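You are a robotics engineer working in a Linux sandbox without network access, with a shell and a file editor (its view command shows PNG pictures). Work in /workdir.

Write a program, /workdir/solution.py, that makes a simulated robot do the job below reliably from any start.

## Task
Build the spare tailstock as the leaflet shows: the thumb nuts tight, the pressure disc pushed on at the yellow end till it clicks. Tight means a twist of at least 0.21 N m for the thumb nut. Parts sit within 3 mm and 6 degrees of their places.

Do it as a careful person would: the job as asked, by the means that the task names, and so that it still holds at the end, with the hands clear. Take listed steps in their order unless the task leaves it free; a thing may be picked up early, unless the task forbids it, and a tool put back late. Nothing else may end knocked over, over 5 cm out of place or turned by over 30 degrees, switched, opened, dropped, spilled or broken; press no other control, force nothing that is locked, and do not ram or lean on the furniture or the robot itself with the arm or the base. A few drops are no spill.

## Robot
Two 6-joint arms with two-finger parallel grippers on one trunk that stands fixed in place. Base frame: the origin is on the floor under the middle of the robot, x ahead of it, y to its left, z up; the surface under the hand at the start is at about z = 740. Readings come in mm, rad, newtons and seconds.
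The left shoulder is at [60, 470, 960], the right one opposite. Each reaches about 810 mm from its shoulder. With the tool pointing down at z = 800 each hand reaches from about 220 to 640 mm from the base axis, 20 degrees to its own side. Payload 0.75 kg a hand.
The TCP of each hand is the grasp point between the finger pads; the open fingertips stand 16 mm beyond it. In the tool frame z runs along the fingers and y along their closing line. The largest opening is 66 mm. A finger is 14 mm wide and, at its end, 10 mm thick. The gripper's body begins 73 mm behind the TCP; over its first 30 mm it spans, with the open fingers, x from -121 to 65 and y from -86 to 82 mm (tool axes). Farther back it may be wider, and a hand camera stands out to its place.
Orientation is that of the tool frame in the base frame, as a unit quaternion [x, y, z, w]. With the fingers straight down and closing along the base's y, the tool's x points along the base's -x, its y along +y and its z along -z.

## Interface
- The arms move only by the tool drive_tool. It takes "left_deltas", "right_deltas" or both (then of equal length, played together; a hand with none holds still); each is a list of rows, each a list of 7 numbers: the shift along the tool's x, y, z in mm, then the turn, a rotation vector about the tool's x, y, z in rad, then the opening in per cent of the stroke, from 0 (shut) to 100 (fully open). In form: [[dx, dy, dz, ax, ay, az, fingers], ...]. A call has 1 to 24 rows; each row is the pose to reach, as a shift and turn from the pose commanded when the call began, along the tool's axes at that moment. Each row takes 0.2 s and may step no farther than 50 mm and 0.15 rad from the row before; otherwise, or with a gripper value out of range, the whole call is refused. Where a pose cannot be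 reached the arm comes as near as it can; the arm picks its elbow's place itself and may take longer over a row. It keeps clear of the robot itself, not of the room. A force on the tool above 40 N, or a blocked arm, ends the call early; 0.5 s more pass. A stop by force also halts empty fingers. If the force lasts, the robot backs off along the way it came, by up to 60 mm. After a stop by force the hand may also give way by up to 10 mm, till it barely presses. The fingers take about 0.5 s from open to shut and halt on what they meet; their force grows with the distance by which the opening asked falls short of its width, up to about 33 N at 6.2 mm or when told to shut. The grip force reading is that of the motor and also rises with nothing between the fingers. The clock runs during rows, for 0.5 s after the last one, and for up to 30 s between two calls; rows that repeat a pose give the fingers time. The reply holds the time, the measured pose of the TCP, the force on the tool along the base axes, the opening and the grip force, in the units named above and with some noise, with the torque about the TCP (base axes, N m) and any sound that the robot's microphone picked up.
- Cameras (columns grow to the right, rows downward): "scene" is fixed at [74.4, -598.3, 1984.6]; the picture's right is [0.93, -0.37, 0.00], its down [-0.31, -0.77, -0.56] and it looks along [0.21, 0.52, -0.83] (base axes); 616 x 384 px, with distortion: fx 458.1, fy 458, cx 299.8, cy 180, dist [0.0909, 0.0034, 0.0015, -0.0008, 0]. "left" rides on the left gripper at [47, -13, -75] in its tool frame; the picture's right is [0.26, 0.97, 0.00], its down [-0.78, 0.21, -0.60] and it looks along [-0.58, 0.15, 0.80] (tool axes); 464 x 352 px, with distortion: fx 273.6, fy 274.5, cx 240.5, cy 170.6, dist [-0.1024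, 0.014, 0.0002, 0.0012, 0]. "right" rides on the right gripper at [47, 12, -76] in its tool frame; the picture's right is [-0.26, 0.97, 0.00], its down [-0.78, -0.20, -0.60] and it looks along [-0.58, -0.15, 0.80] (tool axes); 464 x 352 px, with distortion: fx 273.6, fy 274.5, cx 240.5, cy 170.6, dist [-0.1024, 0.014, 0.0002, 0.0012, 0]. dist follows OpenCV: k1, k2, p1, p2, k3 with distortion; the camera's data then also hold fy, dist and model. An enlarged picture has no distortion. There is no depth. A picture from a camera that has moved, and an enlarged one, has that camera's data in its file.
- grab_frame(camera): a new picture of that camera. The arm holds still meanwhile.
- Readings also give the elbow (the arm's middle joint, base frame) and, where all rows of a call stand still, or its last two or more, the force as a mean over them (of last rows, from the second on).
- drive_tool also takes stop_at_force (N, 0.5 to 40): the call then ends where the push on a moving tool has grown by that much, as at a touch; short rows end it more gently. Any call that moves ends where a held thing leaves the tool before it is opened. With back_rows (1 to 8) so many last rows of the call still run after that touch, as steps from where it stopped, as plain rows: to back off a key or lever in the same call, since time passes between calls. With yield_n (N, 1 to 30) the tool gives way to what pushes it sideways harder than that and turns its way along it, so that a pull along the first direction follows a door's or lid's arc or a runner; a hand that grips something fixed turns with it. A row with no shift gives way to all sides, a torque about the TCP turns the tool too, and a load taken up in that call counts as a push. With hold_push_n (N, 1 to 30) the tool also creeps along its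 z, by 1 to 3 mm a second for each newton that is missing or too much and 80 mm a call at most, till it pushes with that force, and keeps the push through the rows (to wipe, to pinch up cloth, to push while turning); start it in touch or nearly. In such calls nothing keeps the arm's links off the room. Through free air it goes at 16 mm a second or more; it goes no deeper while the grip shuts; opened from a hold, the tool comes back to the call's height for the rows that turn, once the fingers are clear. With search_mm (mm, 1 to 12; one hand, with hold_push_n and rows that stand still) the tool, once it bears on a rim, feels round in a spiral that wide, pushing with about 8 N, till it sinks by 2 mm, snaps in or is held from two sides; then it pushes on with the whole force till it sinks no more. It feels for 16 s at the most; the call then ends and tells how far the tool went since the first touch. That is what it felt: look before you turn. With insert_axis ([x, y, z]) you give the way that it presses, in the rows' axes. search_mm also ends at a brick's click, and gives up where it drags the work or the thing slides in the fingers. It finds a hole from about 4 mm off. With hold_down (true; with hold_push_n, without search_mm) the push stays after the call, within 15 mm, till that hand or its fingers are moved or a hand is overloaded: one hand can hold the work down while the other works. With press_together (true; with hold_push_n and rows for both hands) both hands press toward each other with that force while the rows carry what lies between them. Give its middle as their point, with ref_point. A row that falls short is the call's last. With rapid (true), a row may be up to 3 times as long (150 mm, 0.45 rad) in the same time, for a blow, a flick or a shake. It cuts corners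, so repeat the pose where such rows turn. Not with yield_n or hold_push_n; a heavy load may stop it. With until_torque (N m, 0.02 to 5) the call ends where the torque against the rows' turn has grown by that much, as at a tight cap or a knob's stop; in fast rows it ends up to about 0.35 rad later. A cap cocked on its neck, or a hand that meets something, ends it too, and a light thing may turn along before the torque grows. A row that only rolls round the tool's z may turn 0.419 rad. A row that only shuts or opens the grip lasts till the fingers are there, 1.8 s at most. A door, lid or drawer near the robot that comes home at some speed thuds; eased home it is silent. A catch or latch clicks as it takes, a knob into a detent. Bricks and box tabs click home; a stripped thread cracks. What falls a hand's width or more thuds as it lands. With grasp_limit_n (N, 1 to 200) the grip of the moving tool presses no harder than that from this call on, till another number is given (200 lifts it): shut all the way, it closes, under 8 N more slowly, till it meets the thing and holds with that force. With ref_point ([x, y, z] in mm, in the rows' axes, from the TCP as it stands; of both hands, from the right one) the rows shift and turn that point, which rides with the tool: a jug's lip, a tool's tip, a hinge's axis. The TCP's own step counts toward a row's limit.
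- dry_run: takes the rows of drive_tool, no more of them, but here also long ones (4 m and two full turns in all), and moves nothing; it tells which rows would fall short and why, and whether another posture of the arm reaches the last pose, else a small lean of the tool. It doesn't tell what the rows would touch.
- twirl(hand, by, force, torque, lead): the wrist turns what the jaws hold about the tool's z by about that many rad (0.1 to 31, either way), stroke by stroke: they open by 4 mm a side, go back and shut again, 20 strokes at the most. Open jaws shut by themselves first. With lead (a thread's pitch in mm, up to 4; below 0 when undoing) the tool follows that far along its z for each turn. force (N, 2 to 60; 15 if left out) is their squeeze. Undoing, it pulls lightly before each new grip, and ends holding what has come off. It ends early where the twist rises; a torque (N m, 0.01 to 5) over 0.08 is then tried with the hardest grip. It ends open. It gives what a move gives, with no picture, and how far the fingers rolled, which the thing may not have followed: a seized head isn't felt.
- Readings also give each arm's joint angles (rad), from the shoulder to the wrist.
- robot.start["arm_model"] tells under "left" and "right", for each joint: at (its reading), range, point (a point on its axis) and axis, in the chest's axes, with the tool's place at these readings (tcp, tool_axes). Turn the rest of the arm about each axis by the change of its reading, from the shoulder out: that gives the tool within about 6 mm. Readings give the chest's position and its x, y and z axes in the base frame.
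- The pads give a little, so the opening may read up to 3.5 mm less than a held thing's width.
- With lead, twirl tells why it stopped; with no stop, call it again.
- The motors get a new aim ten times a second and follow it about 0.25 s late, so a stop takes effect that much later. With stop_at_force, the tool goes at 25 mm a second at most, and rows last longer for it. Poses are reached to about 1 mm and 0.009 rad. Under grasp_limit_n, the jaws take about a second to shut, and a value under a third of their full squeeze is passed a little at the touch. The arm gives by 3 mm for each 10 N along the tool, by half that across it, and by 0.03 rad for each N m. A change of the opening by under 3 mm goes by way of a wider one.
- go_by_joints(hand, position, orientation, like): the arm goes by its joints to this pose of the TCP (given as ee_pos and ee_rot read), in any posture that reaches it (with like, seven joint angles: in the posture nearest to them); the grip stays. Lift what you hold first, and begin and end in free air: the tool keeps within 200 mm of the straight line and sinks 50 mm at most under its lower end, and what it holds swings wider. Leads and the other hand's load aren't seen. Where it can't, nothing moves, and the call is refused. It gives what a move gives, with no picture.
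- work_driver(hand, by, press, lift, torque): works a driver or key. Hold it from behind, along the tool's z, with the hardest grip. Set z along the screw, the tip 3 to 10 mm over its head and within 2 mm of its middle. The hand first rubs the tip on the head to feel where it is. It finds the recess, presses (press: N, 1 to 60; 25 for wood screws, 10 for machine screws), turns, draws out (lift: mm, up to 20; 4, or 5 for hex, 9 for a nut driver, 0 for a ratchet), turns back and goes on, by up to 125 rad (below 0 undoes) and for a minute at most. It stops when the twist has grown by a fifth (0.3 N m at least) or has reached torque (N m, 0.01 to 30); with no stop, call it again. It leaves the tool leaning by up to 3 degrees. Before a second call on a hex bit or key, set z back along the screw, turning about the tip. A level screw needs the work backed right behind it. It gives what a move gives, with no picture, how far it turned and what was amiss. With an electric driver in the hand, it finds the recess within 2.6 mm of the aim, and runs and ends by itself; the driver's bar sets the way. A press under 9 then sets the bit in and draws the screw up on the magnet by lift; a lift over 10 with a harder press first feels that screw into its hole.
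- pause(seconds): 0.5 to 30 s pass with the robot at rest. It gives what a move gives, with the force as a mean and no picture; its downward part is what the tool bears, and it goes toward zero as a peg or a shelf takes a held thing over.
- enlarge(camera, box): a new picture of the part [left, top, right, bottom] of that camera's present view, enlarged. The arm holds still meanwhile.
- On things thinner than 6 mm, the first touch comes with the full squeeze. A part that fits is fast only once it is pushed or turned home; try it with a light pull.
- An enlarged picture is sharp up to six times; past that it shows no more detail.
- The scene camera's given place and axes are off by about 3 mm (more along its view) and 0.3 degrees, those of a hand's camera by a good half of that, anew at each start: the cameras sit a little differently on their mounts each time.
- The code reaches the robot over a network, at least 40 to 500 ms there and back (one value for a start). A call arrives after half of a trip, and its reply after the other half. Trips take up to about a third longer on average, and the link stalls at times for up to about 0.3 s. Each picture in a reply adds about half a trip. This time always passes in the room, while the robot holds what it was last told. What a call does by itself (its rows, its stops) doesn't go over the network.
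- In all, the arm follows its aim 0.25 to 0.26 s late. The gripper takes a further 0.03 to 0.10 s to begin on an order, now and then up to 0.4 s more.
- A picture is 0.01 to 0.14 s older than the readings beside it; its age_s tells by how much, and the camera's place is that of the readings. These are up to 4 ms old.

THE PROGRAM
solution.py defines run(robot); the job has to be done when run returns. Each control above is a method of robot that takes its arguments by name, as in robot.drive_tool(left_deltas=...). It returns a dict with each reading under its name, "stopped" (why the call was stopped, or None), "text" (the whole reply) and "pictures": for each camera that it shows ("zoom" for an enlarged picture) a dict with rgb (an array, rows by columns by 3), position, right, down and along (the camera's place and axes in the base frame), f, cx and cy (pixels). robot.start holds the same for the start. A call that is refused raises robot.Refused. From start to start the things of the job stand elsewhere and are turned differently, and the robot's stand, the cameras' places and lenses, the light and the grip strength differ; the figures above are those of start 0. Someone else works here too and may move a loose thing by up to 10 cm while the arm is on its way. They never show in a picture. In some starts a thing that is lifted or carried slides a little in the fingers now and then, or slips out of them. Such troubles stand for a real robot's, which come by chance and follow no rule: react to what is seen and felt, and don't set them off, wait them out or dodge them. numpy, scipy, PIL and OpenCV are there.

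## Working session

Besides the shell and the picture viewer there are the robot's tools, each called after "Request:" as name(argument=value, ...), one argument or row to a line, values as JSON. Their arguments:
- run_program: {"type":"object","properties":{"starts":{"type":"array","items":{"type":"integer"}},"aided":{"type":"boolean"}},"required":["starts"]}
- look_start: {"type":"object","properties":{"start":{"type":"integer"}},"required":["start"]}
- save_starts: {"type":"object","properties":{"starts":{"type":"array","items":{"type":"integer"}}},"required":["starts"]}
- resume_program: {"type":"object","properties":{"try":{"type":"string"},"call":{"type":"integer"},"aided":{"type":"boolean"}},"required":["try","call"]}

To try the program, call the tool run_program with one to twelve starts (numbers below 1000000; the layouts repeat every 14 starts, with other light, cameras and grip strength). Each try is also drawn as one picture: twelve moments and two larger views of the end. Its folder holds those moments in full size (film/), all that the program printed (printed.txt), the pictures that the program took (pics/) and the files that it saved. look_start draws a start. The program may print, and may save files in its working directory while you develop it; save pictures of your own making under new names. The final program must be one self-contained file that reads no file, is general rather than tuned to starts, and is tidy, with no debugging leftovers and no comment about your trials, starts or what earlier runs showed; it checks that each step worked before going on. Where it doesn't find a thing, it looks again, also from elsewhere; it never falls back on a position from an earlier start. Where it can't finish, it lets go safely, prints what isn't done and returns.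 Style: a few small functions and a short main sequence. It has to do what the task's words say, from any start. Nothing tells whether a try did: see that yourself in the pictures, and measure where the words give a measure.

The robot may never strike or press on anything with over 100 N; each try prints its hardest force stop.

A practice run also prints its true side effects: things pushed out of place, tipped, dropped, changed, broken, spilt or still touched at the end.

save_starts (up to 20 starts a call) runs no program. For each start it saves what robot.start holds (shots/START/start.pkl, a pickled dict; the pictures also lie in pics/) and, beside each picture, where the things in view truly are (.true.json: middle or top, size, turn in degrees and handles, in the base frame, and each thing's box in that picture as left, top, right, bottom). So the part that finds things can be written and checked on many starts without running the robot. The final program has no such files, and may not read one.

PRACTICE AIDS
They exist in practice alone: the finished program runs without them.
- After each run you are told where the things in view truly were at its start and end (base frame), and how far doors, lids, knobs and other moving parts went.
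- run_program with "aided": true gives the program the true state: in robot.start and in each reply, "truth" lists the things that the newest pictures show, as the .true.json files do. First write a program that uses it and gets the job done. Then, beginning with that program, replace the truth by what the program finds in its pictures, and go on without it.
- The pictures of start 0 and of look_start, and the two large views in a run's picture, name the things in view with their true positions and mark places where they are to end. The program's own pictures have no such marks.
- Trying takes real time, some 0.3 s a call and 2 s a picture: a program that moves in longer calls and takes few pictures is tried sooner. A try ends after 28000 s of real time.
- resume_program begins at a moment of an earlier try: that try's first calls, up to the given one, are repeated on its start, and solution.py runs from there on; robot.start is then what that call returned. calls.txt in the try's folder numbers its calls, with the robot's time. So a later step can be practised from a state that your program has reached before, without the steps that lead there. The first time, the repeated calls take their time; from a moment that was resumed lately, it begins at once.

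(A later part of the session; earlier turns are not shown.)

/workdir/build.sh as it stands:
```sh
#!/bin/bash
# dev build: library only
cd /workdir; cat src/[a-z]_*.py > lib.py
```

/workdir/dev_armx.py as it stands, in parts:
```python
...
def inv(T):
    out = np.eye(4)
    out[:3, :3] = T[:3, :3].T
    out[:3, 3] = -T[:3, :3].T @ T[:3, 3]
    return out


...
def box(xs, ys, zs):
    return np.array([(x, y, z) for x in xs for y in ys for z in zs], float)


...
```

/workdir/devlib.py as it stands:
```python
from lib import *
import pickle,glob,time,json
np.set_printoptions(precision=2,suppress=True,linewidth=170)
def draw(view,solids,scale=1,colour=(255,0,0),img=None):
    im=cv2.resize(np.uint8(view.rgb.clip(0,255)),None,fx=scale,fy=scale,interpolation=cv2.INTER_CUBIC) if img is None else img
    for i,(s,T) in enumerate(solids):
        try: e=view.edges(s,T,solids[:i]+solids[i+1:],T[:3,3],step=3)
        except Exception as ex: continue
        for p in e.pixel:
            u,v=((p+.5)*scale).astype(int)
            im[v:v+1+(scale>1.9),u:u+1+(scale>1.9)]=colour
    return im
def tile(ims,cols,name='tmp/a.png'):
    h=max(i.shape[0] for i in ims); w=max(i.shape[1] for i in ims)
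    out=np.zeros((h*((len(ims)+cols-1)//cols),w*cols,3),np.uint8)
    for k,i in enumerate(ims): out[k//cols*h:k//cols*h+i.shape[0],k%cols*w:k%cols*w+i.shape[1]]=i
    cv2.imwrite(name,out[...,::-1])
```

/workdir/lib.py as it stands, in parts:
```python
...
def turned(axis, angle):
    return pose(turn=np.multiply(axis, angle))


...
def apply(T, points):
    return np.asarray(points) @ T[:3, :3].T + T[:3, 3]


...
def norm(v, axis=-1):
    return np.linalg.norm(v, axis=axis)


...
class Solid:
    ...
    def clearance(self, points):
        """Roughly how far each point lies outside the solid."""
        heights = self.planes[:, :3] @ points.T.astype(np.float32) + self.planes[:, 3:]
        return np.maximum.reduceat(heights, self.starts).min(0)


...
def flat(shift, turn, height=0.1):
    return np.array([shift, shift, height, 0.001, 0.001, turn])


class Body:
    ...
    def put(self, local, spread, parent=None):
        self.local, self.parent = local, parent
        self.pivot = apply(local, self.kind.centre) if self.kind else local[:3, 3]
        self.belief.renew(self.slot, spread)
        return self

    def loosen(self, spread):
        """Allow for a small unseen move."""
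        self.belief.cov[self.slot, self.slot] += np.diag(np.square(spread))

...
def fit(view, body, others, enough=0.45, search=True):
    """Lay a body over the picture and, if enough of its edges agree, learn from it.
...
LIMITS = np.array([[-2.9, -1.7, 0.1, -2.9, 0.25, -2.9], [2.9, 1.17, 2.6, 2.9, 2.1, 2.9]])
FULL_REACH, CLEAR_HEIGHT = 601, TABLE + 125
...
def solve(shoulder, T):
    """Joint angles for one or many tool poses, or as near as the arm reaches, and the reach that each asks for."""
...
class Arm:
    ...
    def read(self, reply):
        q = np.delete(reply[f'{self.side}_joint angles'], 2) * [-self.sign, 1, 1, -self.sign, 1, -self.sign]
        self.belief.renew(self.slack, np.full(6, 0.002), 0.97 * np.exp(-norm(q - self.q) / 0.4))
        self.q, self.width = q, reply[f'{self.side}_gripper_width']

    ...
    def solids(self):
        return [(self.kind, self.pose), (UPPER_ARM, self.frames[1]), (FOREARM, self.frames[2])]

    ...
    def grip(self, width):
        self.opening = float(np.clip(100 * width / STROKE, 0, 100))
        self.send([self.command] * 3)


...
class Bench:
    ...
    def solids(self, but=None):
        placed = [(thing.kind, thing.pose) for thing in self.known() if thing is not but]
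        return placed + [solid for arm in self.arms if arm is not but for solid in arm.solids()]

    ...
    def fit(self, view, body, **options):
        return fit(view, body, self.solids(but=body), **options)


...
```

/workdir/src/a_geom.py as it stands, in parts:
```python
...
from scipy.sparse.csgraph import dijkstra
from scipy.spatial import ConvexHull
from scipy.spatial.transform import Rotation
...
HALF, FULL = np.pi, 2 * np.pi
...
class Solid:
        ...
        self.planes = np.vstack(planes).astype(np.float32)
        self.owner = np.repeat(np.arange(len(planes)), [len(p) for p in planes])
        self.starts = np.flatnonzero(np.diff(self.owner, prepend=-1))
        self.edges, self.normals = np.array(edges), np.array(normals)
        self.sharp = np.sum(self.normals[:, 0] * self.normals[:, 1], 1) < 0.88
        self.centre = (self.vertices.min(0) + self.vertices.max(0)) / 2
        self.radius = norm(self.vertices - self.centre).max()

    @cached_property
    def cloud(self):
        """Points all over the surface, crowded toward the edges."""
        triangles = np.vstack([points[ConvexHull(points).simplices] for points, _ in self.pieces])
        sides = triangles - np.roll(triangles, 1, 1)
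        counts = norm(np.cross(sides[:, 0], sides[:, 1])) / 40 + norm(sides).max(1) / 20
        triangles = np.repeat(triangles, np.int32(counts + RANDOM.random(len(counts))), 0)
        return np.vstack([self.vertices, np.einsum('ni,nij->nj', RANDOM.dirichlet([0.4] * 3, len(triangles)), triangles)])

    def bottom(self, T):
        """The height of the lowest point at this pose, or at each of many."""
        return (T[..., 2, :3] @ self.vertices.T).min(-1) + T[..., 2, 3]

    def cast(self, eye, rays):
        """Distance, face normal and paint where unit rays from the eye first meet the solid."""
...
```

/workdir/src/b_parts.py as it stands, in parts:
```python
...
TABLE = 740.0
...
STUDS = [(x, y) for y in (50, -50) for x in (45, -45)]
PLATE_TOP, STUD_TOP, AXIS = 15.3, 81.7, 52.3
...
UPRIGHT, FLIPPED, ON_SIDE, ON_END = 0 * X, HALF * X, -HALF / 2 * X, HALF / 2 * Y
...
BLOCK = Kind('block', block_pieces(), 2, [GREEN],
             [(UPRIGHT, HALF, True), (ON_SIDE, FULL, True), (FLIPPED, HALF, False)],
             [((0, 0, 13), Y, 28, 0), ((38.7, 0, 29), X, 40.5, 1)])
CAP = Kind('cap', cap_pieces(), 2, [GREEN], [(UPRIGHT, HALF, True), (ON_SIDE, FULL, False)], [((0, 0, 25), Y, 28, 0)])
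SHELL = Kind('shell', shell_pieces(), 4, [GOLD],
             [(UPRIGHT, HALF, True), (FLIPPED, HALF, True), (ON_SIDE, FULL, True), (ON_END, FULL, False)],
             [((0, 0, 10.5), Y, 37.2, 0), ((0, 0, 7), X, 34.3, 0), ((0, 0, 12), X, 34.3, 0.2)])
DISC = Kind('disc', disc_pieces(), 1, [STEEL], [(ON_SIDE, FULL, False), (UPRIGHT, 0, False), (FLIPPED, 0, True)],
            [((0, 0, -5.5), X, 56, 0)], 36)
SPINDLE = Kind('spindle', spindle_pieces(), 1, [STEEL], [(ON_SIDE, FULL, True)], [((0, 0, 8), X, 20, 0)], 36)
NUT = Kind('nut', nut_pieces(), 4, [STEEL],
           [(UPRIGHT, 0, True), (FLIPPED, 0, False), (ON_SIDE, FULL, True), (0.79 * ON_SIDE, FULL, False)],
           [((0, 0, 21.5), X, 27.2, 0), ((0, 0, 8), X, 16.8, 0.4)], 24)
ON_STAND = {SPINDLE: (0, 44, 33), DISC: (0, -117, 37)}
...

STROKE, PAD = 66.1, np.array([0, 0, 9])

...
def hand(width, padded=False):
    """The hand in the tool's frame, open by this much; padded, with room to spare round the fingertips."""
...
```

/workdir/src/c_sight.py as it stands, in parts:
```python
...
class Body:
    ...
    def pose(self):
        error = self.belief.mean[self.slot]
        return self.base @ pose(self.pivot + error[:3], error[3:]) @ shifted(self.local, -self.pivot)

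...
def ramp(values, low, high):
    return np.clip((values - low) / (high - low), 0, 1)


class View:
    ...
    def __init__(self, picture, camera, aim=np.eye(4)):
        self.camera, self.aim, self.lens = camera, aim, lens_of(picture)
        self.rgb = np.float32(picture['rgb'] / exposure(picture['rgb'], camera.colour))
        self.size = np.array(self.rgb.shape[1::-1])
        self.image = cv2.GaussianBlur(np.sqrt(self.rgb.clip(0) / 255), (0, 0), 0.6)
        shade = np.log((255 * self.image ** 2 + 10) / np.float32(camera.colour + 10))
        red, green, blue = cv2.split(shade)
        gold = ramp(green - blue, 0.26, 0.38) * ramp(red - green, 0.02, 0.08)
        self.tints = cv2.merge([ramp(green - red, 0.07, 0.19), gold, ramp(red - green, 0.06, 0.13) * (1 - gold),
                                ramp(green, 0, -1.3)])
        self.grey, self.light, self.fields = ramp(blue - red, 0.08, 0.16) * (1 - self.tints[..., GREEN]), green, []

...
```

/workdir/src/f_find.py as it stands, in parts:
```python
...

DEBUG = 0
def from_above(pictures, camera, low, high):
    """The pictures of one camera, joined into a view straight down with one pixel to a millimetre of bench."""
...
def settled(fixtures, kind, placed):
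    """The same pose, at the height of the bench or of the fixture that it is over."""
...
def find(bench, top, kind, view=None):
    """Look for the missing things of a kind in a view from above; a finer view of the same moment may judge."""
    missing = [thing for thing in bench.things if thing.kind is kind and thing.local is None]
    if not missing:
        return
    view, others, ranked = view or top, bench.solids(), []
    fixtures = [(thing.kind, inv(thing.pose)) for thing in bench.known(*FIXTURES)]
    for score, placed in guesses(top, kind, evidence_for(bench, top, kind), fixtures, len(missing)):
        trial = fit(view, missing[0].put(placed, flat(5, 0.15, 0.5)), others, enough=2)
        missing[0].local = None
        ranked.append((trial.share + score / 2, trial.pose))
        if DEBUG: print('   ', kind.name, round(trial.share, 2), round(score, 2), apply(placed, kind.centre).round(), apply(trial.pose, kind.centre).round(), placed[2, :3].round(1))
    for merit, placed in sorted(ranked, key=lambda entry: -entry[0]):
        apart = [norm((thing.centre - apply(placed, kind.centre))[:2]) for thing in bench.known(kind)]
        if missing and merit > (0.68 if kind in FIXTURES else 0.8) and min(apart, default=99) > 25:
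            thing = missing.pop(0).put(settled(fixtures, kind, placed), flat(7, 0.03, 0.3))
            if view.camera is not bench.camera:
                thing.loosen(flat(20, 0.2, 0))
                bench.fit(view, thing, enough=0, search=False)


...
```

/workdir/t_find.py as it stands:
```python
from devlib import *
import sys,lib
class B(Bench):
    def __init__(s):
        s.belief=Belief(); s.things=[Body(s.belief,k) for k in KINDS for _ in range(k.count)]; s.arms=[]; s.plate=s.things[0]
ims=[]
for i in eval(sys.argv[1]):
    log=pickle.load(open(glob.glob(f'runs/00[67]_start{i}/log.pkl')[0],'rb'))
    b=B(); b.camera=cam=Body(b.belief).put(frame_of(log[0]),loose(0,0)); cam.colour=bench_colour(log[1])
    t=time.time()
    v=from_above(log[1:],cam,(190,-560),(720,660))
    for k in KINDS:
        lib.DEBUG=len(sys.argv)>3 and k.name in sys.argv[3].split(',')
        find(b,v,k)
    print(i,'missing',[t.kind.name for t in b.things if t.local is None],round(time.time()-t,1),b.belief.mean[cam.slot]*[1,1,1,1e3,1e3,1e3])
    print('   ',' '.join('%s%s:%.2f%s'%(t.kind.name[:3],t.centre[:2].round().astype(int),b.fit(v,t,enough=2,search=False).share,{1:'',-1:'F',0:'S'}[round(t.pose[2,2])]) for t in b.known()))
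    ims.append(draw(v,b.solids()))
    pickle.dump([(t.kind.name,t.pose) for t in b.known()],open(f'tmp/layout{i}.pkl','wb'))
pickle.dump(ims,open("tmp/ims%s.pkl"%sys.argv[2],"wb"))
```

View /workdir/tmp/a.png

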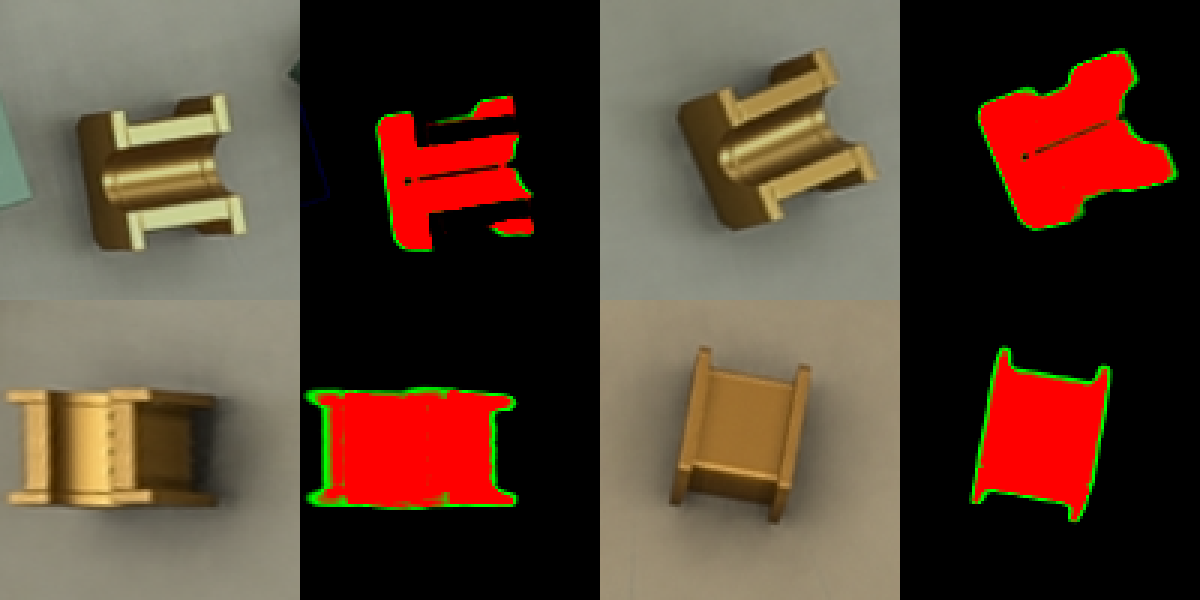

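```bash
cd /workdir; python3 - <<'E'
s=open('src/c_sight.py').read()
s=s.replace("ramp(red - green, 0.02, 0.08)","ramp(red - green + 0.2 * ramp(green, 0.15, 0.3), 0.02, 0.08)")
open('src/c_sight.py','w').write(s)
E
cat > src/g_plan.py <<'E'


# ------------------------------------------------------------------ choosing grips

NEVER, RELAY = 1e3, 2.5


@lru_cache
def grips(kind):
    """The ways to hold a kind: the tool's poses in its frame, with widths and costs."""
    found = []
    for (point, closing, width, cost), pitch in product(kind.holds, np.arange(0, FULL, HALF / 36)):
        T = pose(point) @ turned(Z, HALF / 2 * closing[0]) @ turned(Y, pitch) @ pose(-PAD - X * 2)
        if hand(width + 3, True).clearance(apply(inv(T), kind.cloud)).min() > 0.5:
            found.append(SimpleNamespace(pose=T, width=width, cost=cost))
    return found


def strain(arm, tools, width, rise):
    """How awkward each of these tool poses is for the arm, going by the bench, the leaflet and the joints alone."""
    q, reach = solve(arm.shoulder, tools)
    reach = np.maximum(reach, solve(arm.shoulder, tools + pose(rise) - np.eye(4))[1])
    beyond = np.maximum(LIMITS[0] - q + arm.error, q - arm.error - LIMITS[1]).max(-1)
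    corners = tools[..., :3, :3] @ hand(width + 8).vertices.T.astype(np.float32) + tools[..., :3, 3:]
    height = corners[..., 2, :] - TABLE
    behind = (corners[..., 0, :] - 0.35 * height).max(-1) - np.maximum(590, tools[..., 0, 3] + 20)
    cost = (1 + tools[..., 2, 2]) * 4 + (np.maximum(reach - 550, 0) / 50) ** 2 + np.maximum(behind, 0) / 15
    cost += 2 * np.maximum(beyond + 0.2, 0) + 0.05 * np.maximum(14 - np.sort(height)[..., 8], 0)
    return np.where((reach > FULL_REACH - 2) | (beyond > 0) | (height.min(-1) < 1.5), NEVER, cost)


def crowding(cloud, tool, width):
    """The cost of the hand's nearness to other things at this pose."""
    near = apply(inv(tool), cloud[norm(cloud - tool[:3, 3]) < 210])
    gap = hand(width + 6, True).clearance(np.vstack([near, 99 * Z])).min()
    return NEVER if gap < 0 else (max(8 - gap, 0) / 8) ** 2


def free_spots(cloud, kind):
    """A few places on the bench, well apart, with room for a part and the fingers."""
    spots = box(np.arange(290, 561, 15), np.arange(-330, 331, 15), [0])[:, :2]
    room = KDTree(cloud[:, :2]).query(spots)[0] - kind.radius
    merit = np.minimum(room, 50) - (abs(spots[:, 1]) + spots[:, 0]) / 8 - 1e3 * (room < 14)
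    chosen = []
    while len(chosen) < 6 and merit.max() > -500:
        chosen.append(spots[merit.argmax()])
        merit[norm(spots - chosen[-1]) < 70] = -1e3
    return chosen


def plan(bench, thing, seat, relays=True):
    """The first leg of the easiest way to bring a part to its seat, directly or by setting it down in between."""
    kind, cloud = thing.kind, bench.cloud(but=thing)
    stations = [thing.pose, bench.plate.pose @ seat.pose]
    for spot, (lie, span, steady) in product(free_spots(cloud, kind) if relays else [], kind.lies):
        stations += [pose([*spot, 0], Z * turn) @ lie for turn in np.arange(0, span - 0.01, HALF / 6).tolist() or [0] if steady]
    holders = list(product(bench.arms, grips(kind)))
    poses = np.array(stations)[:, None] @ kind.symmetries
    rises = np.array([Z * 10, seat.way * (seat.entries[0] + 6)] + [Z * 10] * (len(stations) - 2))
    costs = np.stack([strain(arm, poses @ grip.pose, grip.width, rises) + grip.cost / 2 for arm, grip in holders], 1)
E
echo
```

```text
(no output)
```

```bash
cd /workdir; sed -i 's/^from scipy.spatial import ConvexHull/from scipy.spatial import ConvexHull, KDTree/' src/a_geom.py
python3 - <<'E'
s=open('src/b_parts.py').read()
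s=s.replace("[((0, 0, 21.5), X, 27.2, 0), ((0, 0, 8), X, 16.8, 0.4)], 24)","[((0, 0, 23.5), X, 27.2, 0), ((0, 0, 20), X, 27.2, 0.3), ((0, 0, 8), X, 16.8, 0.5)], 24)")
open('src/b_parts.py','w').write(s)
s=open('src/f_find.py').read()
s=s.replace("DEBUG = 0\n","")
s='\n'.join(l for l in s.split('\n') if 'if DEBUG' not in l)
s=s.replace('''    if not missing:
        return
    view, others, ranked = view or top, bench.solids(), []''','''    view, others, ranked, found = view or top, bench.solids(), [], []''')
s=s.replace("fixtures, len(missing)):","fixtures, len(missing)) if missing else []:")
s=s.replace('''            thing = missing.pop(0).put(settled(fixtures, kind, placed), flat(7, 0.03, 0.3))
            if view.camera is not bench.camera:
                thing.loosen(flat(20, 0.2, 0))
                bench.fit(view, thing, enough=0, search=False)
''','''            found.append(missing.pop(0).put(settled(fixtures, kind, placed), flat(7, 0.03, 0.3)))
            if view is not top:
                found[-1].loosen(flat(20, 0.2, 0))
                bench.fit(view, found[-1], enough=0, search=False)
    return found
''')
open('src/f_find.py','w').write(s)
E
cat > src/g_plan.py <<'E'


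# ------------------------------------------------------------------ choosing grips

NEVER, RELAY = 1e3, 2.0


@lru_cache
def grips(kind):
    """The ways to hold a kind: the tool's poses in its frame, with widths and costs."""
    found = []
    for (point, closing, width, cost), pitch in product(kind.holds, np.arange(0, FULL, HALF / 36)):
        T = pose(point) @ turned(Z, HALF / 2 * closing[0]) @ turned(Y, pitch) @ pose(-PAD)
        if hand(width + 3, True).clearance(apply(inv(T), kind.cloud)).min() > 0.5:
            found.append(SimpleNamespace(pose=T, width=width, cost=cost))
    return found


def strain(arm, tools, width=STROKE):
    """How awkward each of these tool poses is for the arm, going by its joints, the bench and the leaflet."""
    costs, fair = np.full(tools.shape[:-2], NEVER), tools[..., 2, 2] < -0.35
    tools = tools[fair]
    q, reach = solve(arm.shoulder, tools)
    beyond = np.maximum(LIMITS[0] - q + arm.error, q - arm.error - LIMITS[1]).max(-1)
    x, height = (tools[:, row, :3] @ hand(width, True).corners.T + tools[:, row, 3:] for row in (0, 2))
    height -= TABLE
    behind = (x - 0.35 * height).max(1) - np.maximum(590, tools[:, 0, 3] + 20)
    cost = 3 * (1 + tools[:, 2, 2]) + (np.maximum(reach - 550, 0) / 45) ** 2 + np.maximum(behind, 0) / 20
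    cost += 2 * np.maximum(beyond + 0.2, 0) + 0.1 * np.maximum(20 - height[:, hand(width, True).corners[:, 2] < -30].min(1), 0)
    costs[fair] = np.where((reach > FULL_REACH - 2) | (beyond > 0) | (height.min(1) < 1.5), NEVER, cost)
    return costs


def gap(cloud, tool, width):
    """The least distance from the hand at this pose to other things."""
    near = apply(inv(tool), cloud[norm(cloud - tool[:3, 3]) < 210])
    return hand(width, True).clearance(np.vstack([near, 99 * Z])).min()


def relay_poses(cloud, kind):
    """Poses in which a part can be set down for a while, at a few roomy places on the bench."""
    spots = box(np.arange(290, 561, 15), np.arange(-330, 331, 15), [0])
    room = KDTree(cloud[:, :2]).query(spots[:, :2])[0] - kind.radius
    merit = np.minimum(room, 45) - (abs(spots[:, 1]) + spots[:, 0]) / 8 - NEVER * (room < 8)
    for _ in range(7):
        spot = spots[merit.argmax()]
        for lie, span, steady in kind.lies:
            for heading in np.arange(0, span + 0.01, HALF / 6) if steady and merit.max() > -NEVER / 2 else []:
                yield pose(spot, Z * heading) @ lie
        merit[norm(spots - spot) < 70] = -NEVER


def cheapest_route(costs, crowding):
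    """The cheapest legs from station 0 to station 1; costs go by station, holder and symmetry."""
    checked = np.zeros(costs.shape, bool)
    while True:
        best = costs.min(2)
        total, ahead = dijkstra((best[:, None] + best).min(2) + RELAY, indices=1, return_predecessors=True)
        legs, here = [], 0
        while here != 1:
            legs.append((here, ahead[here], (best[here] + best[ahead[here]]).argmin()))
            here = ahead[here]
        ends = [(station, holder) for *stations, holder in legs for station in stations]
        if total[0] > NEVER or all(checked[end][costs[end].argmin()] for end in ends):
            return total[0], legs
        for end in ends:
            while not checked[(entry := (*end, costs[end].argmin()))] and costs[entry] < NEVER:
                costs[entry] += crowding(*entry)
                checked[entry] = True


def plan(bench, thing, seat, relays=False):
    """The first leg of the easiest way to bring a part to its seat, directly or by setting it down in between."""
    kind, cloud = thing.kind, bench.cloud(but=thing)
    stations = np.array([thing.pose, bench.plate.pose @ seat.pose, *(relay_poses(cloud, kind) if relays else [])])
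    poses, holders = stations[:, None] @ kind.symmetries, list(product(bench.arms, grips(kind)))
    entry = pose(seat.way * (seat.entries[0] + 5)) @ poses[1]
    costs = np.stack([strain(arm, poses @ grip.pose, grip.width + 10) + grip.cost / 2 for arm, grip in holders], 1)
    for h, (arm, grip) in enumerate(holders):
        costs[1, h] = np.maximum(costs[1, h], strain(arm, entry @ grip.pose, grip.width + 10))
        costs[1, h] += seat.upright * (1 + (entry @ grip.pose)[:, 2, 2])
        costs[0, h] += 0.6 if arm.parked else 0.15 * norm((poses[0] @ grip.pose - arm.pose)[:, :3, :3], (1, 2))

    def crowding(station, holder, symmetry):
        grip = holders[holder][1]
        room = gap(cloud, poses[station, symmetry] @ grip.pose, grip.width + (10 if station == 0 else 6))
        return NEVER if room < 0 else (max(8 - room, 0) / 8) ** 2

    total, legs = cheapest_route(costs, crowding)
    if total > 2 * RELAY + 3 and not relays:
        return plan(bench, thing, seat, True)
    _, stop, holder = legs[0]
    start, end = costs[0, holder].argmin(), costs[stop, holder].argmin()
    return SimpleNamespace(cost=total, thing=thing, arm=holders[holder][0], grip=holders[holder][1], legs=len(legs),
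                           start=kind.symmetries[start], end=kind.symmetries[end],
                           relay=stations[stop] if stop != 1 else None)
E
python3 - <<'E'
s=open('/workdir/src/a_geom.py').read()
s=s.replace('''    def bottom(self, T):
        """The height of the lowest point at this pose, or at each of many."""
        return (T[..., 2, :3] @ self.vertices.T).min(-1) + T[..., 2, 3]
''','''    @cached_property
    def corners(self):
        return self.vertices[ConvexHull(self.vertices).vertices]

    def bottom(self, T):
        return (self.vertices @ T[2, :3]).min() + T[2, 3]
''')
open('/workdir/src/a_geom.py','w').write(s)
s=open('/workdir/src/b_parts.py').read()
s=s.replace("np.array([0, 0, 9])","np.array([2, 0, 9])")
s+='''

def seat(name, kind, place, tilt=UPRIGHT, entries=(), on=(), way=Z, upright=0):
    """A place in the tailstock: its pose on the plate, the way a part comes from, how far out along that way it
    first meets something, the seats whose parts it has to suit, and how much it matters that the hand is upright."""
    return SimpleNamespace(name=name, kind=kind, pose=pose(place, tilt), entries=entries, on=on, way=way,
                           upright=upright, thing=None)


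BLOCKS = [seat('a block', BLOCK, (0, y, PLATE_TOP), entries=[66.4]) for y in (-50, 50)]
LOWER = [seat('a lower shell', SHELL, (0, y, AXIS - 20.8), entries=[25.8], on=[below])
         for y, below in zip((-50, 50), BLOCKS)]
SHAFT = seat('the spindle', SPINDLE, (0, -15.5, AXIS), ON_SIDE, entries=[15], on=LOWER)
UPPER_SHELLS = [seat('an upper shell', SHELL, (0, y, AXIS + 20.8), FLIPPED, entries=[15, 5], on=[below])
                for y, below in zip((-50, 50), LOWER)]
CAPS = [seat('a cap', CAP, (0, y, 57.3), entries=[24.4, 15.8], on=[below]) for y, below in zip((-50, 50), UPPER_SHELLS)]
NUTS = [seat('a thumb nut', NUT, (x, y, 71), entries=[10.7], upright=120) for x, y in STUDS]
END = seat('the pressure disc', DISC, (0, -109, AXIS), ON_SIDE, entries=[16], on=[SHAFT], way=-Y)
SEATS = [*BLOCKS, *LOWER, SHAFT, *UPPER_SHELLS, *CAPS, *NUTS, END]
'''
open('/workdir/src/b_parts.py','w').write(s)
s=open('/workdir/t_find.py').read()
s=s.replace("        lib.DEBUG=len(sys.argv)>3 and k.name in sys.argv[3].split(',')\n","")
open('/workdir/t_find.py','w').write(s)
E
export OMP_NUM_THREADS=1 OPENBLAS_NUM_THREADS=1; ./build.sh; python3 t_find.py "range(7)" 0 > tmp/f0.txt & python3 t_find.py "range(7,14)" 1 > tmp/f1.txt; wait; cat tmp/f0.txt tmp/f1.txt | sed 's/.*she\[\(.*\)/\1/' | cut -c1-220
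```

```text
0 missing [] 12.2 [0. 0. 0. 0. 0. 0.]
 481 -113]:0.76F dis[572  73]:0.74S spi[581 233]:0.75S nut[ 311 -323]:0.87 nut[492 -55]:0.84 nut[255 -16]:0.86S nut[ 330 -146]:0.82
1 missing [] 13.2 [0. 0. 0. 0. 0. 0.]
 439 -276]:0.71F dis[569  33]:0.64S spi[577 197]:0.73S nut[283 -77]:0.83 nut[ 429 -118]:0.79 nut[ 337 -405]:0.78 nut[ 352 -206]:0.71S
2 missing [] 12.6 [0. 0. 0. 0. 0. 0.]
344 195]:0.63 dis[ 564 -150]:0.65S spi[575  10]:0.69S nut[ 273 -228]:0.84 nut[ 413 -163]:0.83 nut[ 287 -334]:0.83 nut[ 315 -286]:0.77
3 missing ['block'] 13.0 [0. 0. 0. 0. 0. 0.]
 436 -198]:0.74F dis[592  76]:0.67S spi[605 237]:0.70S nut[ 431 -103]:0.80F nut[ 365 -329]:0.77 nut[ 324 -241]:0.75 nut[ 328 -183]:0.70
4 missing [] 12.4 [0. 0. 0. 0. 0. 0.]
482 590]:0.73 dis[600 139]:0.69S spi[563 297]:0.70S nut[ 329 -223]:0.82 nut[430 -19]:0.82 nut[293  28]:0.82 nut[354 -86]:0.75
5 missing ['nut'] 12.3 [0. 0. 0. 0. 0. 0.]
258 306]:0.76 dis[568  39]:0.66S spi[550 201]:0.75S nut[ 361 -309]:0.83 nut[ 356 -212]:0.82 nut[ 298 -121]:0.73S
6 missing ['shell'] 12.4 [0. 0. 0. 0. 0. 0.]
 586 -184]:0.72F dis[552  40]:0.62S spi[570 201]:0.76S nut[ 217 -114]:0.81 nut[246   7]:0.76S nut[ 292 -296]:0.80 nut[ 304 -158]:0.68S
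7 missing [] 12.0 [0. 0. 0. 0. 0. 0.]
 432 -147]:0.76F dis[627  79]:0.71S spi[630 241]:0.73S nut[417  10]:0.84 nut[496 -49]:0.84 nut[ 427 -213]:0.83 nut[295 -53]:0.86
8 missing [] 10.2 [0. 0. 0. 0. 0. 0.]
 490 -192]:0.54S dis[577 118]:0.73S spi[580 280]:0.73S nut[ 239 -142]:0.82 nut[ 329 -183]:0.80 nut[409 -53]:0.79 nut[709 258]:0.75S
9 missing [] 9.6 [0. 0. 0. 0. 0. 0.]
 425 -316]:0.77F dis[643 -62]:0.61S spi[606  94]:0.74S nut[ 433 -197]:0.83 nut[353 -61]:0.85F nut[ 519 -403]:0.80 nut[ 328 -243]:0.71
10 missing [] 12.3 [0. 0. 0. 0. 0. 0.]
 439 -291]:0.69F dis[ 534 -137]:0.61S spi[530  26]:0.77S nut[ 498 -434]:0.84 nut[ 228 -254]:0.78 nut[ 338 -327]:0.80 nut[ 273 -144]:0.78
11 missing [] 11.1 [0. 0. 0. 0. 0. 0.]
 416 -299]:0.80F dis[591  16]:0.69S spi[607 176]:0.72S nut[ 471 -120]:0.84 nut[ 404 -234]:0.83 nut[ 303 -159]:0.79 nut[ 348 -202]:0.75
12 missing [] 11.9 [0. 0. 0. 0. 0. 0.]
 406 -213]:0.74F dis[614  32]:0.67S spi[612 193]:0.73S nut[ 274 -147]:0.83 nut[321  64]:0.82 nut[ 441 -286]:0.82 nut[293 -93]:0.84
13 missing ['nut board', 'shell', 'nut'] 12.7 [0. 0. 0. 0. 0. 0.]
479 262]:0.75 dis[532 -48]:0.69S spi[548 111]:0.68S nut[ 259 -407]:0.85 nut[ 368 -305]:0.83 nut[664 241]:0.72S
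```

```bash
cd /workdir; ls; ls src; cat src/build.sh; wc -l src/*.py
```

```text
build.sh
crop.py
dev_arm.py
dev_armx.py
dev_fit.py
dev_kin.py
dev_models.py
devlib.py
exp.py
explib.py
lib.py
lsheet.py
ortho.py
pics
plot.py
runs
sheet.py
shots
solution.py
src
start0
t.py
t1.py
t10.py
t11.py
t12.py
t13.py
t2.py
t3.py
t4.py
t5.py
t6.py
t7.py
t8.py
t9.py
t_find.py
tmp
a_geom.py
b_parts.py
c_sight.py
d_arm.py
e_bench.py
f_find.py
g_plan.py
  156 src/a_geom.py
  150 src/b_parts.py
  279 src/c_sight.py
  212 src/d_arm.py
   60 src/e_bench.py
  117 src/f_find.py
   96 src/g_plan.py
 1070 totalcat: src/build.sh: No such file or directory
```

```bash
cd /workdir/src; cat a_geom.py b_parts.py
```

```text
from functools import cached_property, lru_cache
from itertools import product
from types import SimpleNamespace

import cv2
import numpy as np
from scipy.sparse.csgraph import dijkstra
from scipy.spatial import ConvexHull, KDTree
from scipy.spatial.transform import Rotation

# ------------------------------------------------------------------ poses and solids

X, Y, Z = np.eye(3)
HALF, FULL = np.pi, 2 * np.pi
RANDOM = np.random.default_rng(0)


def pose(shift=(0, 0, 0), turn=(0, 0, 0)):
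    """A 4 x 4 pose from a shift (mm) and a rotation vector (rad)."""
    T = np.eye(4)
    T[:3, 3] = shift
    if any(turn):
        T[:3, :3] = cv2.Rodrigues(np.array(turn, float))[0]
    return T


def turned(axis, angle):
    return pose(turn=np.multiply(axis, angle))


def shifted(T, shift):
    return pose(shift) @ T


def inv(T):
    out = np.eye(4)
    out[:3, :3] = T[:3, :3].T
    out[:3, 3] = -T[:3, :3].T @ T[:3, 3]
    return out


def apply(T, points):
    return np.asarray(points) @ T[:3, :3].T + T[:3, 3]


def twist(T):
    """Shift and rotation vector of a pose, as six numbers."""
    return np.r_[T[:3, 3], Rotation.from_matrix(T[:3, :3]).as_rotvec()]


def untwist(six):
    return pose(six[:3], six[3:])


def norm(v, axis=-1):
    return np.linalg.norm(v, axis=axis)


def unit(v):
    return v / np.maximum(np.linalg.norm(v, axis=-1, keepdims=True), 1e-9)


def box(xs, ys, zs):
    return np.array([(x, y, z) for x in xs for y in ys for z in zs], float)


def prism(outline, ys):
    """A convex outline of (x, z) points, drawn out along y."""
    return np.array([(x, y, z) for x, z in outline for y in ys], float)


def lathe(profile, at=(0, 0), sides=24):
    """A convex profile of (radius, height) points, spun round an upright axis."""
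    rim = np.exp(2j * np.pi * np.arange(sides) / sides) * 2 / (1 + np.cos(np.pi / sides))
    return np.array([(at[0] + r * p.real, at[1] + r * p.imag, h) for r, h in profile for p in rim])


def both_sides(points, axis=0):
    return [points, points * (1 - 2 * np.eye(3)[axis])]


class Solid:
    """A union of convex pieces; each piece is given as (points, paint)."""

    def __init__(self, pieces):
        self.pieces = pieces
        self.vertices = np.vstack([points for points, _ in pieces])
        self.splits = np.cumsum([len(points) for points, _ in pieces])[:-1]
        self.paints = np.array([paint for _, paint in pieces])
        planes, edges, normals, base = [], [], [], 0
        for points, _ in pieces:
            hull = ConvexHull(points)
            faces = hull.equations
            planes.append(faces[np.unique(faces.round(4) + 0.0, axis=0, return_index=True)[1]])
            for i, around in enumerate(hull.neighbors):
                for k, j in enumerate(around):
                    if j > i and faces[i, :3] @ faces[j, :3] < 0.99999:
                        edges.append(base + np.delete(hull.simplices[i], k))
                        normals.append(faces[[i, j], :3])
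            base += len(points)
        self.planes = np.vstack(planes).astype(np.float32)
        self.owner = np.repeat(np.arange(len(planes)), [len(p) for p in planes])
        self.starts = np.flatnonzero(np.diff(self.owner, prepend=-1))
        self.edges, self.normals = np.array(edges), np.array(normals)
        self.sharp = np.sum(self.normals[:, 0] * self.normals[:, 1], 1) < 0.88
        self.centre = (self.vertices.min(0) + self.vertices.max(0)) / 2
        self.radius = norm(self.vertices - self.centre).max()

    @cached_property
    def cloud(self):
        """Points all over the surface, crowded toward the edges."""
        triangles = np.vstack([points[ConvexHull(points).simplices] for points, _ in self.pieces])
        sides = triangles - np.roll(triangles, 1, 1)
        counts = norm(np.cross(sides[:, 0], sides[:, 1])) / 40 + norm(sides).max(1) / 20
        triangles = np.repeat(triangles, np.int32(counts + RANDOM.random(len(counts))), 0)
        return np.vstack([self.vertices, np.einsum('ni,nij->nj', RANDOM.dirichlet([0.4] * 3, len(triangles)), triangles)])

    @cached_property
    def corners(self):
        return self.vertices[ConvexHull(self.vertices).vertices]

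    def bottom(self, T):
        return (self.vertices @ T[2, :3]).min() + T[2, 3]

    def cast(self, eye, rays):
        """Distance, face normal and paint where unit rays from the eye first meet the solid."""
        depth, normal, paint = np.full(len(rays), 1e6), np.zeros((len(rays), 3)), np.full(len(rays), -1)
        near = np.flatnonzero(norm(np.cross(rays, self.centre - eye)) < self.radius)
        if len(near):
            slope = self.planes[:, :3] @ rays[near].T.astype(np.float32) + np.float32(1e-12)
            t = -(self.planes[:, :3] @ eye + self.planes[:, 3]).astype(np.float32)[:, None] / slope
            entries = np.where(slope < 0, t, np.float32(-1e9))
            entry = np.maximum.reduceat(entries, self.starts)
            leave = np.minimum.reduceat(np.where(slope < 0, np.float32(1e9), t), self.starts)
            entry[(entry > leave) | (entry < 0)] = 1e6
            piece = entry.argmin(0)
            depth[near] = entry.min(0)
            normal[near] = self.planes[np.where(self.owner[:, None] == piece, entries, -2e9).argmax(0), :3]
            paint[near] = self.paints[piece]
        return depth, normal, np.where(depth < 1e6, paint, -1)

    def outline(self, eye, step):
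        """Points along the creases and contours that face the eye, as (edge's ends, share of the way)."""
        a, b = self.vertices[self.edges[:, 0]], self.vertices[self.edges[:, 1]]
        front = np.einsum('ijk,ik->ij', self.normals, eye - a) > 0
        shown = np.flatnonzero((front[:, 0] != front[:, 1]) | (self.sharp & front.any(1)))
        ends = np.cumsum(norm(np.cross(b[shown] - a[shown], unit(a[shown] - eye))))
        along = np.arange(step / 2, ends[-1], step)
        which = np.searchsorted(ends, along)
        lengths = np.diff(ends, prepend=0)[which]
        return self.edges[shown[which]], (1 - (ends[which] - along) / lengths)[:, None]

    def clearance(self, points):
        """Roughly how far each point lies outside the solid."""
        heights = self.planes[:, :3] @ points.T.astype(np.float32) + self.planes[:, 3:]
        return np.maximum.reduceat(heights, self.starts).min(0)


# ------------------------------------------------------------------ the things on the bench

TABLE = 740.0
GREEN, GOLD, WOOD, DARK, STEEL, BORE, SHINY, UNSURE, NOTHING = *range(8), -1
STUDS = [(x, y) for y in (50, -50) for x in (45, -45)]
PLATE_TOP, STUD_TOP, AXIS = 15.3, 81.7, 52.3


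def painted(paint, *pieces):
    return [(points, paint) for points in pieces]


def plate_pieces():
    studs = [lathe([(3.9, 5), (3.9, STUD_TOP - 0.9), (3, STUD_TOP)], at, 12) for at in STUDS]
    bolts = [lathe([(6.3, 5), (6.3, 21)], (x, 86.7), 12) for x in (-62, 62)]
    return (painted(STEEL, box((-79.8, 79.8), (-87.6, 100), (0, PLATE_TOP))) + painted(SHINY, *studs, *bolts)
            + painted(GOLD, box((-79.8, 79.8), (-103.8, -87.6), (0, PLATE_TOP))))


def stud_holes(top):
    return painted(DARK, *both_sides(lathe([(4.9, top - 2), (4.9, top + 0.02)], (45, 0), 16)))


def block_pieces():
    foot = prism([(-70, 0), (70, 0), (70, 11.2), (60, 15.5), (-60, 15.5), (-70, 11.2)], (-14, 14))
    tower = prism([(18.3, 5), (60, 5), (60, 15.5), (58, 42), (20.1, 42), (18.3, 39.4)], (-14, 14))
    return painted(GREEN, foot, box((-19, 19), (-14, 14), (5, 19.7)), *both_sides(tower)) + stud_holes(42)


def shell_pieces():
    bore = [(10.65 * np.cos(a), 20.8 - 10.65 * np.sin(a)) for a in np.linspace(0, np.pi, 9)]
    bed = [prism([p, q, (p[0], 3.7), (q[0], 3.7)], (-18.6, 18.6)) for p, q in zip(bore, bore[1:])]
    cheek = prism([(10.65, 0), (19.15, 0), (23, 3.85), (23, 20.8), (10.65, 20.8)], (14.7, 18.6))
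    flange = [*both_sides(cheek), box((-11, 11), (14.7, 18.6), (0, 5))]
    wall = box((10.65, 17.15), (-15, 15), (3.7, 20.8))
    return painted(GOLD, *bed, *both_sides(wall), *flange, *[p * [1, -1, 1] for p in flange])


def cap_pieces():
    ear = box((18, 58), (-14, 14), (0, 13.7))
    haunch = prism([(18, 11), (30, 11), (30, 13.7), (22.5, 23.6), (18, 13.6)], (-14, 14))
    arch = [(22.5, 12.6), (22.5, 23.6), (15, 26.7), (7.5, 29), (0, 29.6)]
    crown = prism(arch + [(-x, z) for x, z in arch[:-1]], (-14, 14))
    nipple = [lathe([(r, 25), (r, top)], sides=12) for r, top in ((3.45, 32.3), (2.3, 37.4))]
    return painted(GREEN, *both_sides(ear), *both_sides(haunch), crown) + painted(SHINY, *nipple) + stud_holes(13.7)


def nut_pieces():
    return (painted(STEEL, lathe([(8.4, 0), (8.4, 20)]), lathe([(13.6, 15), (13.6, 27)]))
            + painted(BORE, lathe([(5.1, -0.02), (5.1, 27.02)], sides=16)))


def spindle_pieces():
    collars = [lathe([(14, z - 4), (15, z - 3), (15, z + 3), (14, z + 4)]) for z in (-10.5, 41.5)]
    shaft = [lathe([(5.5, -92), (7, -90), (7, -70)]), lathe([(10, -76), (10, 92)])]
    return painted(DARK, *collars) + painted(SHINY, *shaft)


def disc_pieces():
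    rim = lathe([(27, -11.5), (28, -10.5), (28, -0.5), (27, 0.5)], sides=32)
    return (painted(DARK, rim, lathe([(17, -3), (17, 17.5)], sides=32))
            + painted(STEEL, lathe([(15, -9), (15, -13.5), (11.2, -17.5)]))
            + painted(BORE, lathe([(8.7, 15), (8.7, 17.52)], sides=16)))


def board_pieces():
    pegs = [lathe([(3, 2), (3, 17)], (0, y), 8) for y in (-75, -25, 25, 75)]
    return painted(WOOD, box((-25, 25), (-100, 100), (0, 9))) + painted(UNSURE, *pegs)


class Kind(Solid):
    """A sort of thing: its shape and colours, how it may lie, and how it may be held.

    A lie is (tilt, span of distinct headings, whether a thing may be set down so).
    A hold is (point between the pads, closing direction, width, cost).
    """

    def __init__(self, name, pieces, count, colours, lies, holds=(), folds=2):
        super().__init__(pieces)
        self.name, self.count, self.colours, self.holds = name, count, colours, holds
        self.girth = int(np.sort(np.ptp(self.vertices, axis=0))[1] / 2)
        self.symmetries = np.array([turned(Z, FULL * k / folds) for k in range(folds)])
        tilted = [pose(turn=tilt) @ pose(-self.centre) for tilt, _, _ in lies]
        self.lies = [(shifted(T, Z * (TABLE - self.bottom(T))), *lie[1:]) for T, lie in zip(tilted, lies)]


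UPRIGHT, FLIPPED, ON_SIDE, ON_END = 0 * X, HALF * X, -HALF / 2 * X, HALF / 2 * Y
PLATE = Kind('plate', plate_pieces(), 1, [STEEL, GOLD], [(UPRIGHT, FULL, False)])
STAND = Kind('spindle rest', painted(WOOD, box((-30, 30), (-150, 150), (0, 9))), 1, [WOOD], [(UPRIGHT, HALF, False)])
BOARD = Kind('nut board', board_pieces(), 1, [WOOD], [(UPRIGHT, HALF, False)])
BLOCK = Kind('block', block_pieces(), 2, [GREEN],
             [(UPRIGHT, HALF, True), (ON_SIDE, FULL, True), (FLIPPED, HALF, False)],
             [((0, 0, 13), Y, 28, 0), ((38.7, 0, 29), X, 40.5, 1)])
CAP = Kind('cap', cap_pieces(), 2, [GREEN], [(UPRIGHT, HALF, True), (ON_SIDE, FULL, False)], [((0, 0, 25), Y, 28, 0)])
SHELL = Kind('shell', shell_pieces(), 4, [GOLD],
             [(UPRIGHT, HALF, True), (FLIPPED, HALF, True), (ON_SIDE, FULL, True), (ON_END, FULL, False)],
             [((0, 0, 10.5), Y, 37.2, 0), ((0, 0, 7), X, 34.3, 0), ((0, 0, 12), X, 34.3, 0.2)])
DISC = Kind('disc', disc_pieces(), 1, [STEEL], [(ON_SIDE, FULL, False), (UPRIGHT, 0, False), (FLIPPED, 0, True)],
            [((0, 0, -5.5), X, 56, 0)], 36)
SPINDLE = Kind('spindle', spindle_pieces(), 1, [STEEL], [(ON_SIDE, FULL, True)], [((0, 0, 8), X, 20, 0)], 36)
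NUT = Kind('nut', nut_pieces(), 4, [STEEL],
           [(UPRIGHT, 0, True), (FLIPPED, 0, False), (ON_SIDE, FULL, True), (0.79 * ON_SIDE, FULL, False)],
           [((0, 0, 23.5), X, 27.2, 0), ((0, 0, 20), X, 27.2, 0.3), ((0, 0, 8), X, 16.8, 0.5)], 24)
ON_STAND = {SPINDLE: (0, 44, 33), DISC: (0, -117, 37)}
FIXTURES = [PLATE, STAND, BOARD]
KINDS = [*FIXTURES, BLOCK, CAP, SHELL, DISC, SPINDLE, NUT]

STROKE, PAD = 66.1, np.array([2, 0, 9])


@lru_cache
def hand(width, padded=False):
    """The hand in the tool's frame, open by this much; padded, with room to spare round the fingertips."""
    finger = np.vstack([box((-1.3, 8.4), (0, 2.4), [15.6]), box((-15.8, 16.6), (3.9, 20), [-25])])
    if padded:
        finger = np.vstack([finger, box((-7, 8.4), (0, 10), [15.6])])
    knuckle = np.vstack([box((-16.5, 17.5), (3, 21), [-24]), box((-26, 31), (4, 28), (-43, -57)),
                         box((-21, 22), (5, 28), [-72])])
    palm = [box((-22, 22), (-84, 84), (-102, -70)), box((-40, 24), (-25, 25), (-205, -100)),
            box((20, 66), (-27, 27), (-92, -66)),
            prism([(-40, -135), (-90, -135), (-127, -110), (-113, -86), (-40, -100)], (-24, 24))]
    solid = Solid(painted(DARK, *both_sides(finger + Y * width / 2, 1))
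                  + painted(UNSURE, *both_sides(knuckle + Y * width / 2, 1), *palm))
    solid.sharp[:] = False
    return solid


UPPER_ARM = Solid(painted(UNSURE, box((-45, 45), (-50, 50), (-100, 240)), box((-45, 105), (-60, 60), (230, 345))))
FOREARM = Solid(painted(UNSURE, box((-45, 320), (-45, 45), (-35, 35))))


def seat(name, kind, place, tilt=UPRIGHT, entries=(), on=(), way=Z, upright=0):
    """A place in the tailstock: its pose on the plate, the way a part comes from, how far out along that way it
    first meets something, the seats whose parts it has to suit, and how much it matters that the hand is upright."""
    return SimpleNamespace(name=name, kind=kind, pose=pose(place, tilt), entries=entries, on=on, way=way,
                           upright=upright, thing=None)


BLOCKS = [seat('a block', BLOCK, (0, y, PLATE_TOP), entries=[66.4]) for y in (-50, 50)]
LOWER = [seat('a lower shell', SHELL, (0, y, AXIS - 20.8), entries=[25.8], on=[below])
         for y, below in zip((-50, 50), BLOCKS)]
SHAFT = seat('the spindle', SPINDLE, (0, -15.5, AXIS), ON_SIDE, entries=[15], on=LOWER)
UPPER_SHELLS = [seat('an upper shell', SHELL, (0, y, AXIS + 20.8), FLIPPED, entries=[15, 5], on=[below])
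                for y, below in zip((-50, 50), LOWER)]
CAPS = [seat('a cap', CAP, (0, y, 57.3), entries=[24.4, 15.8], on=[below]) for y, below in zip((-50, 50), UPPER_SHELLS)]
NUTS = [seat('a thumb nut', NUT, (x, y, 71), entries=[10.7], upright=120) for x, y in STUDS]
END = seat('the pressure disc', DISC, (0, -109, AXIS), ON_SIDE, entries=[16], on=[SHAFT], way=-Y)
SEATS = [*BLOCKS, *LOWER, SHAFT, *UPPER_SHELLS, *CAPS, *NUTS, END]
```

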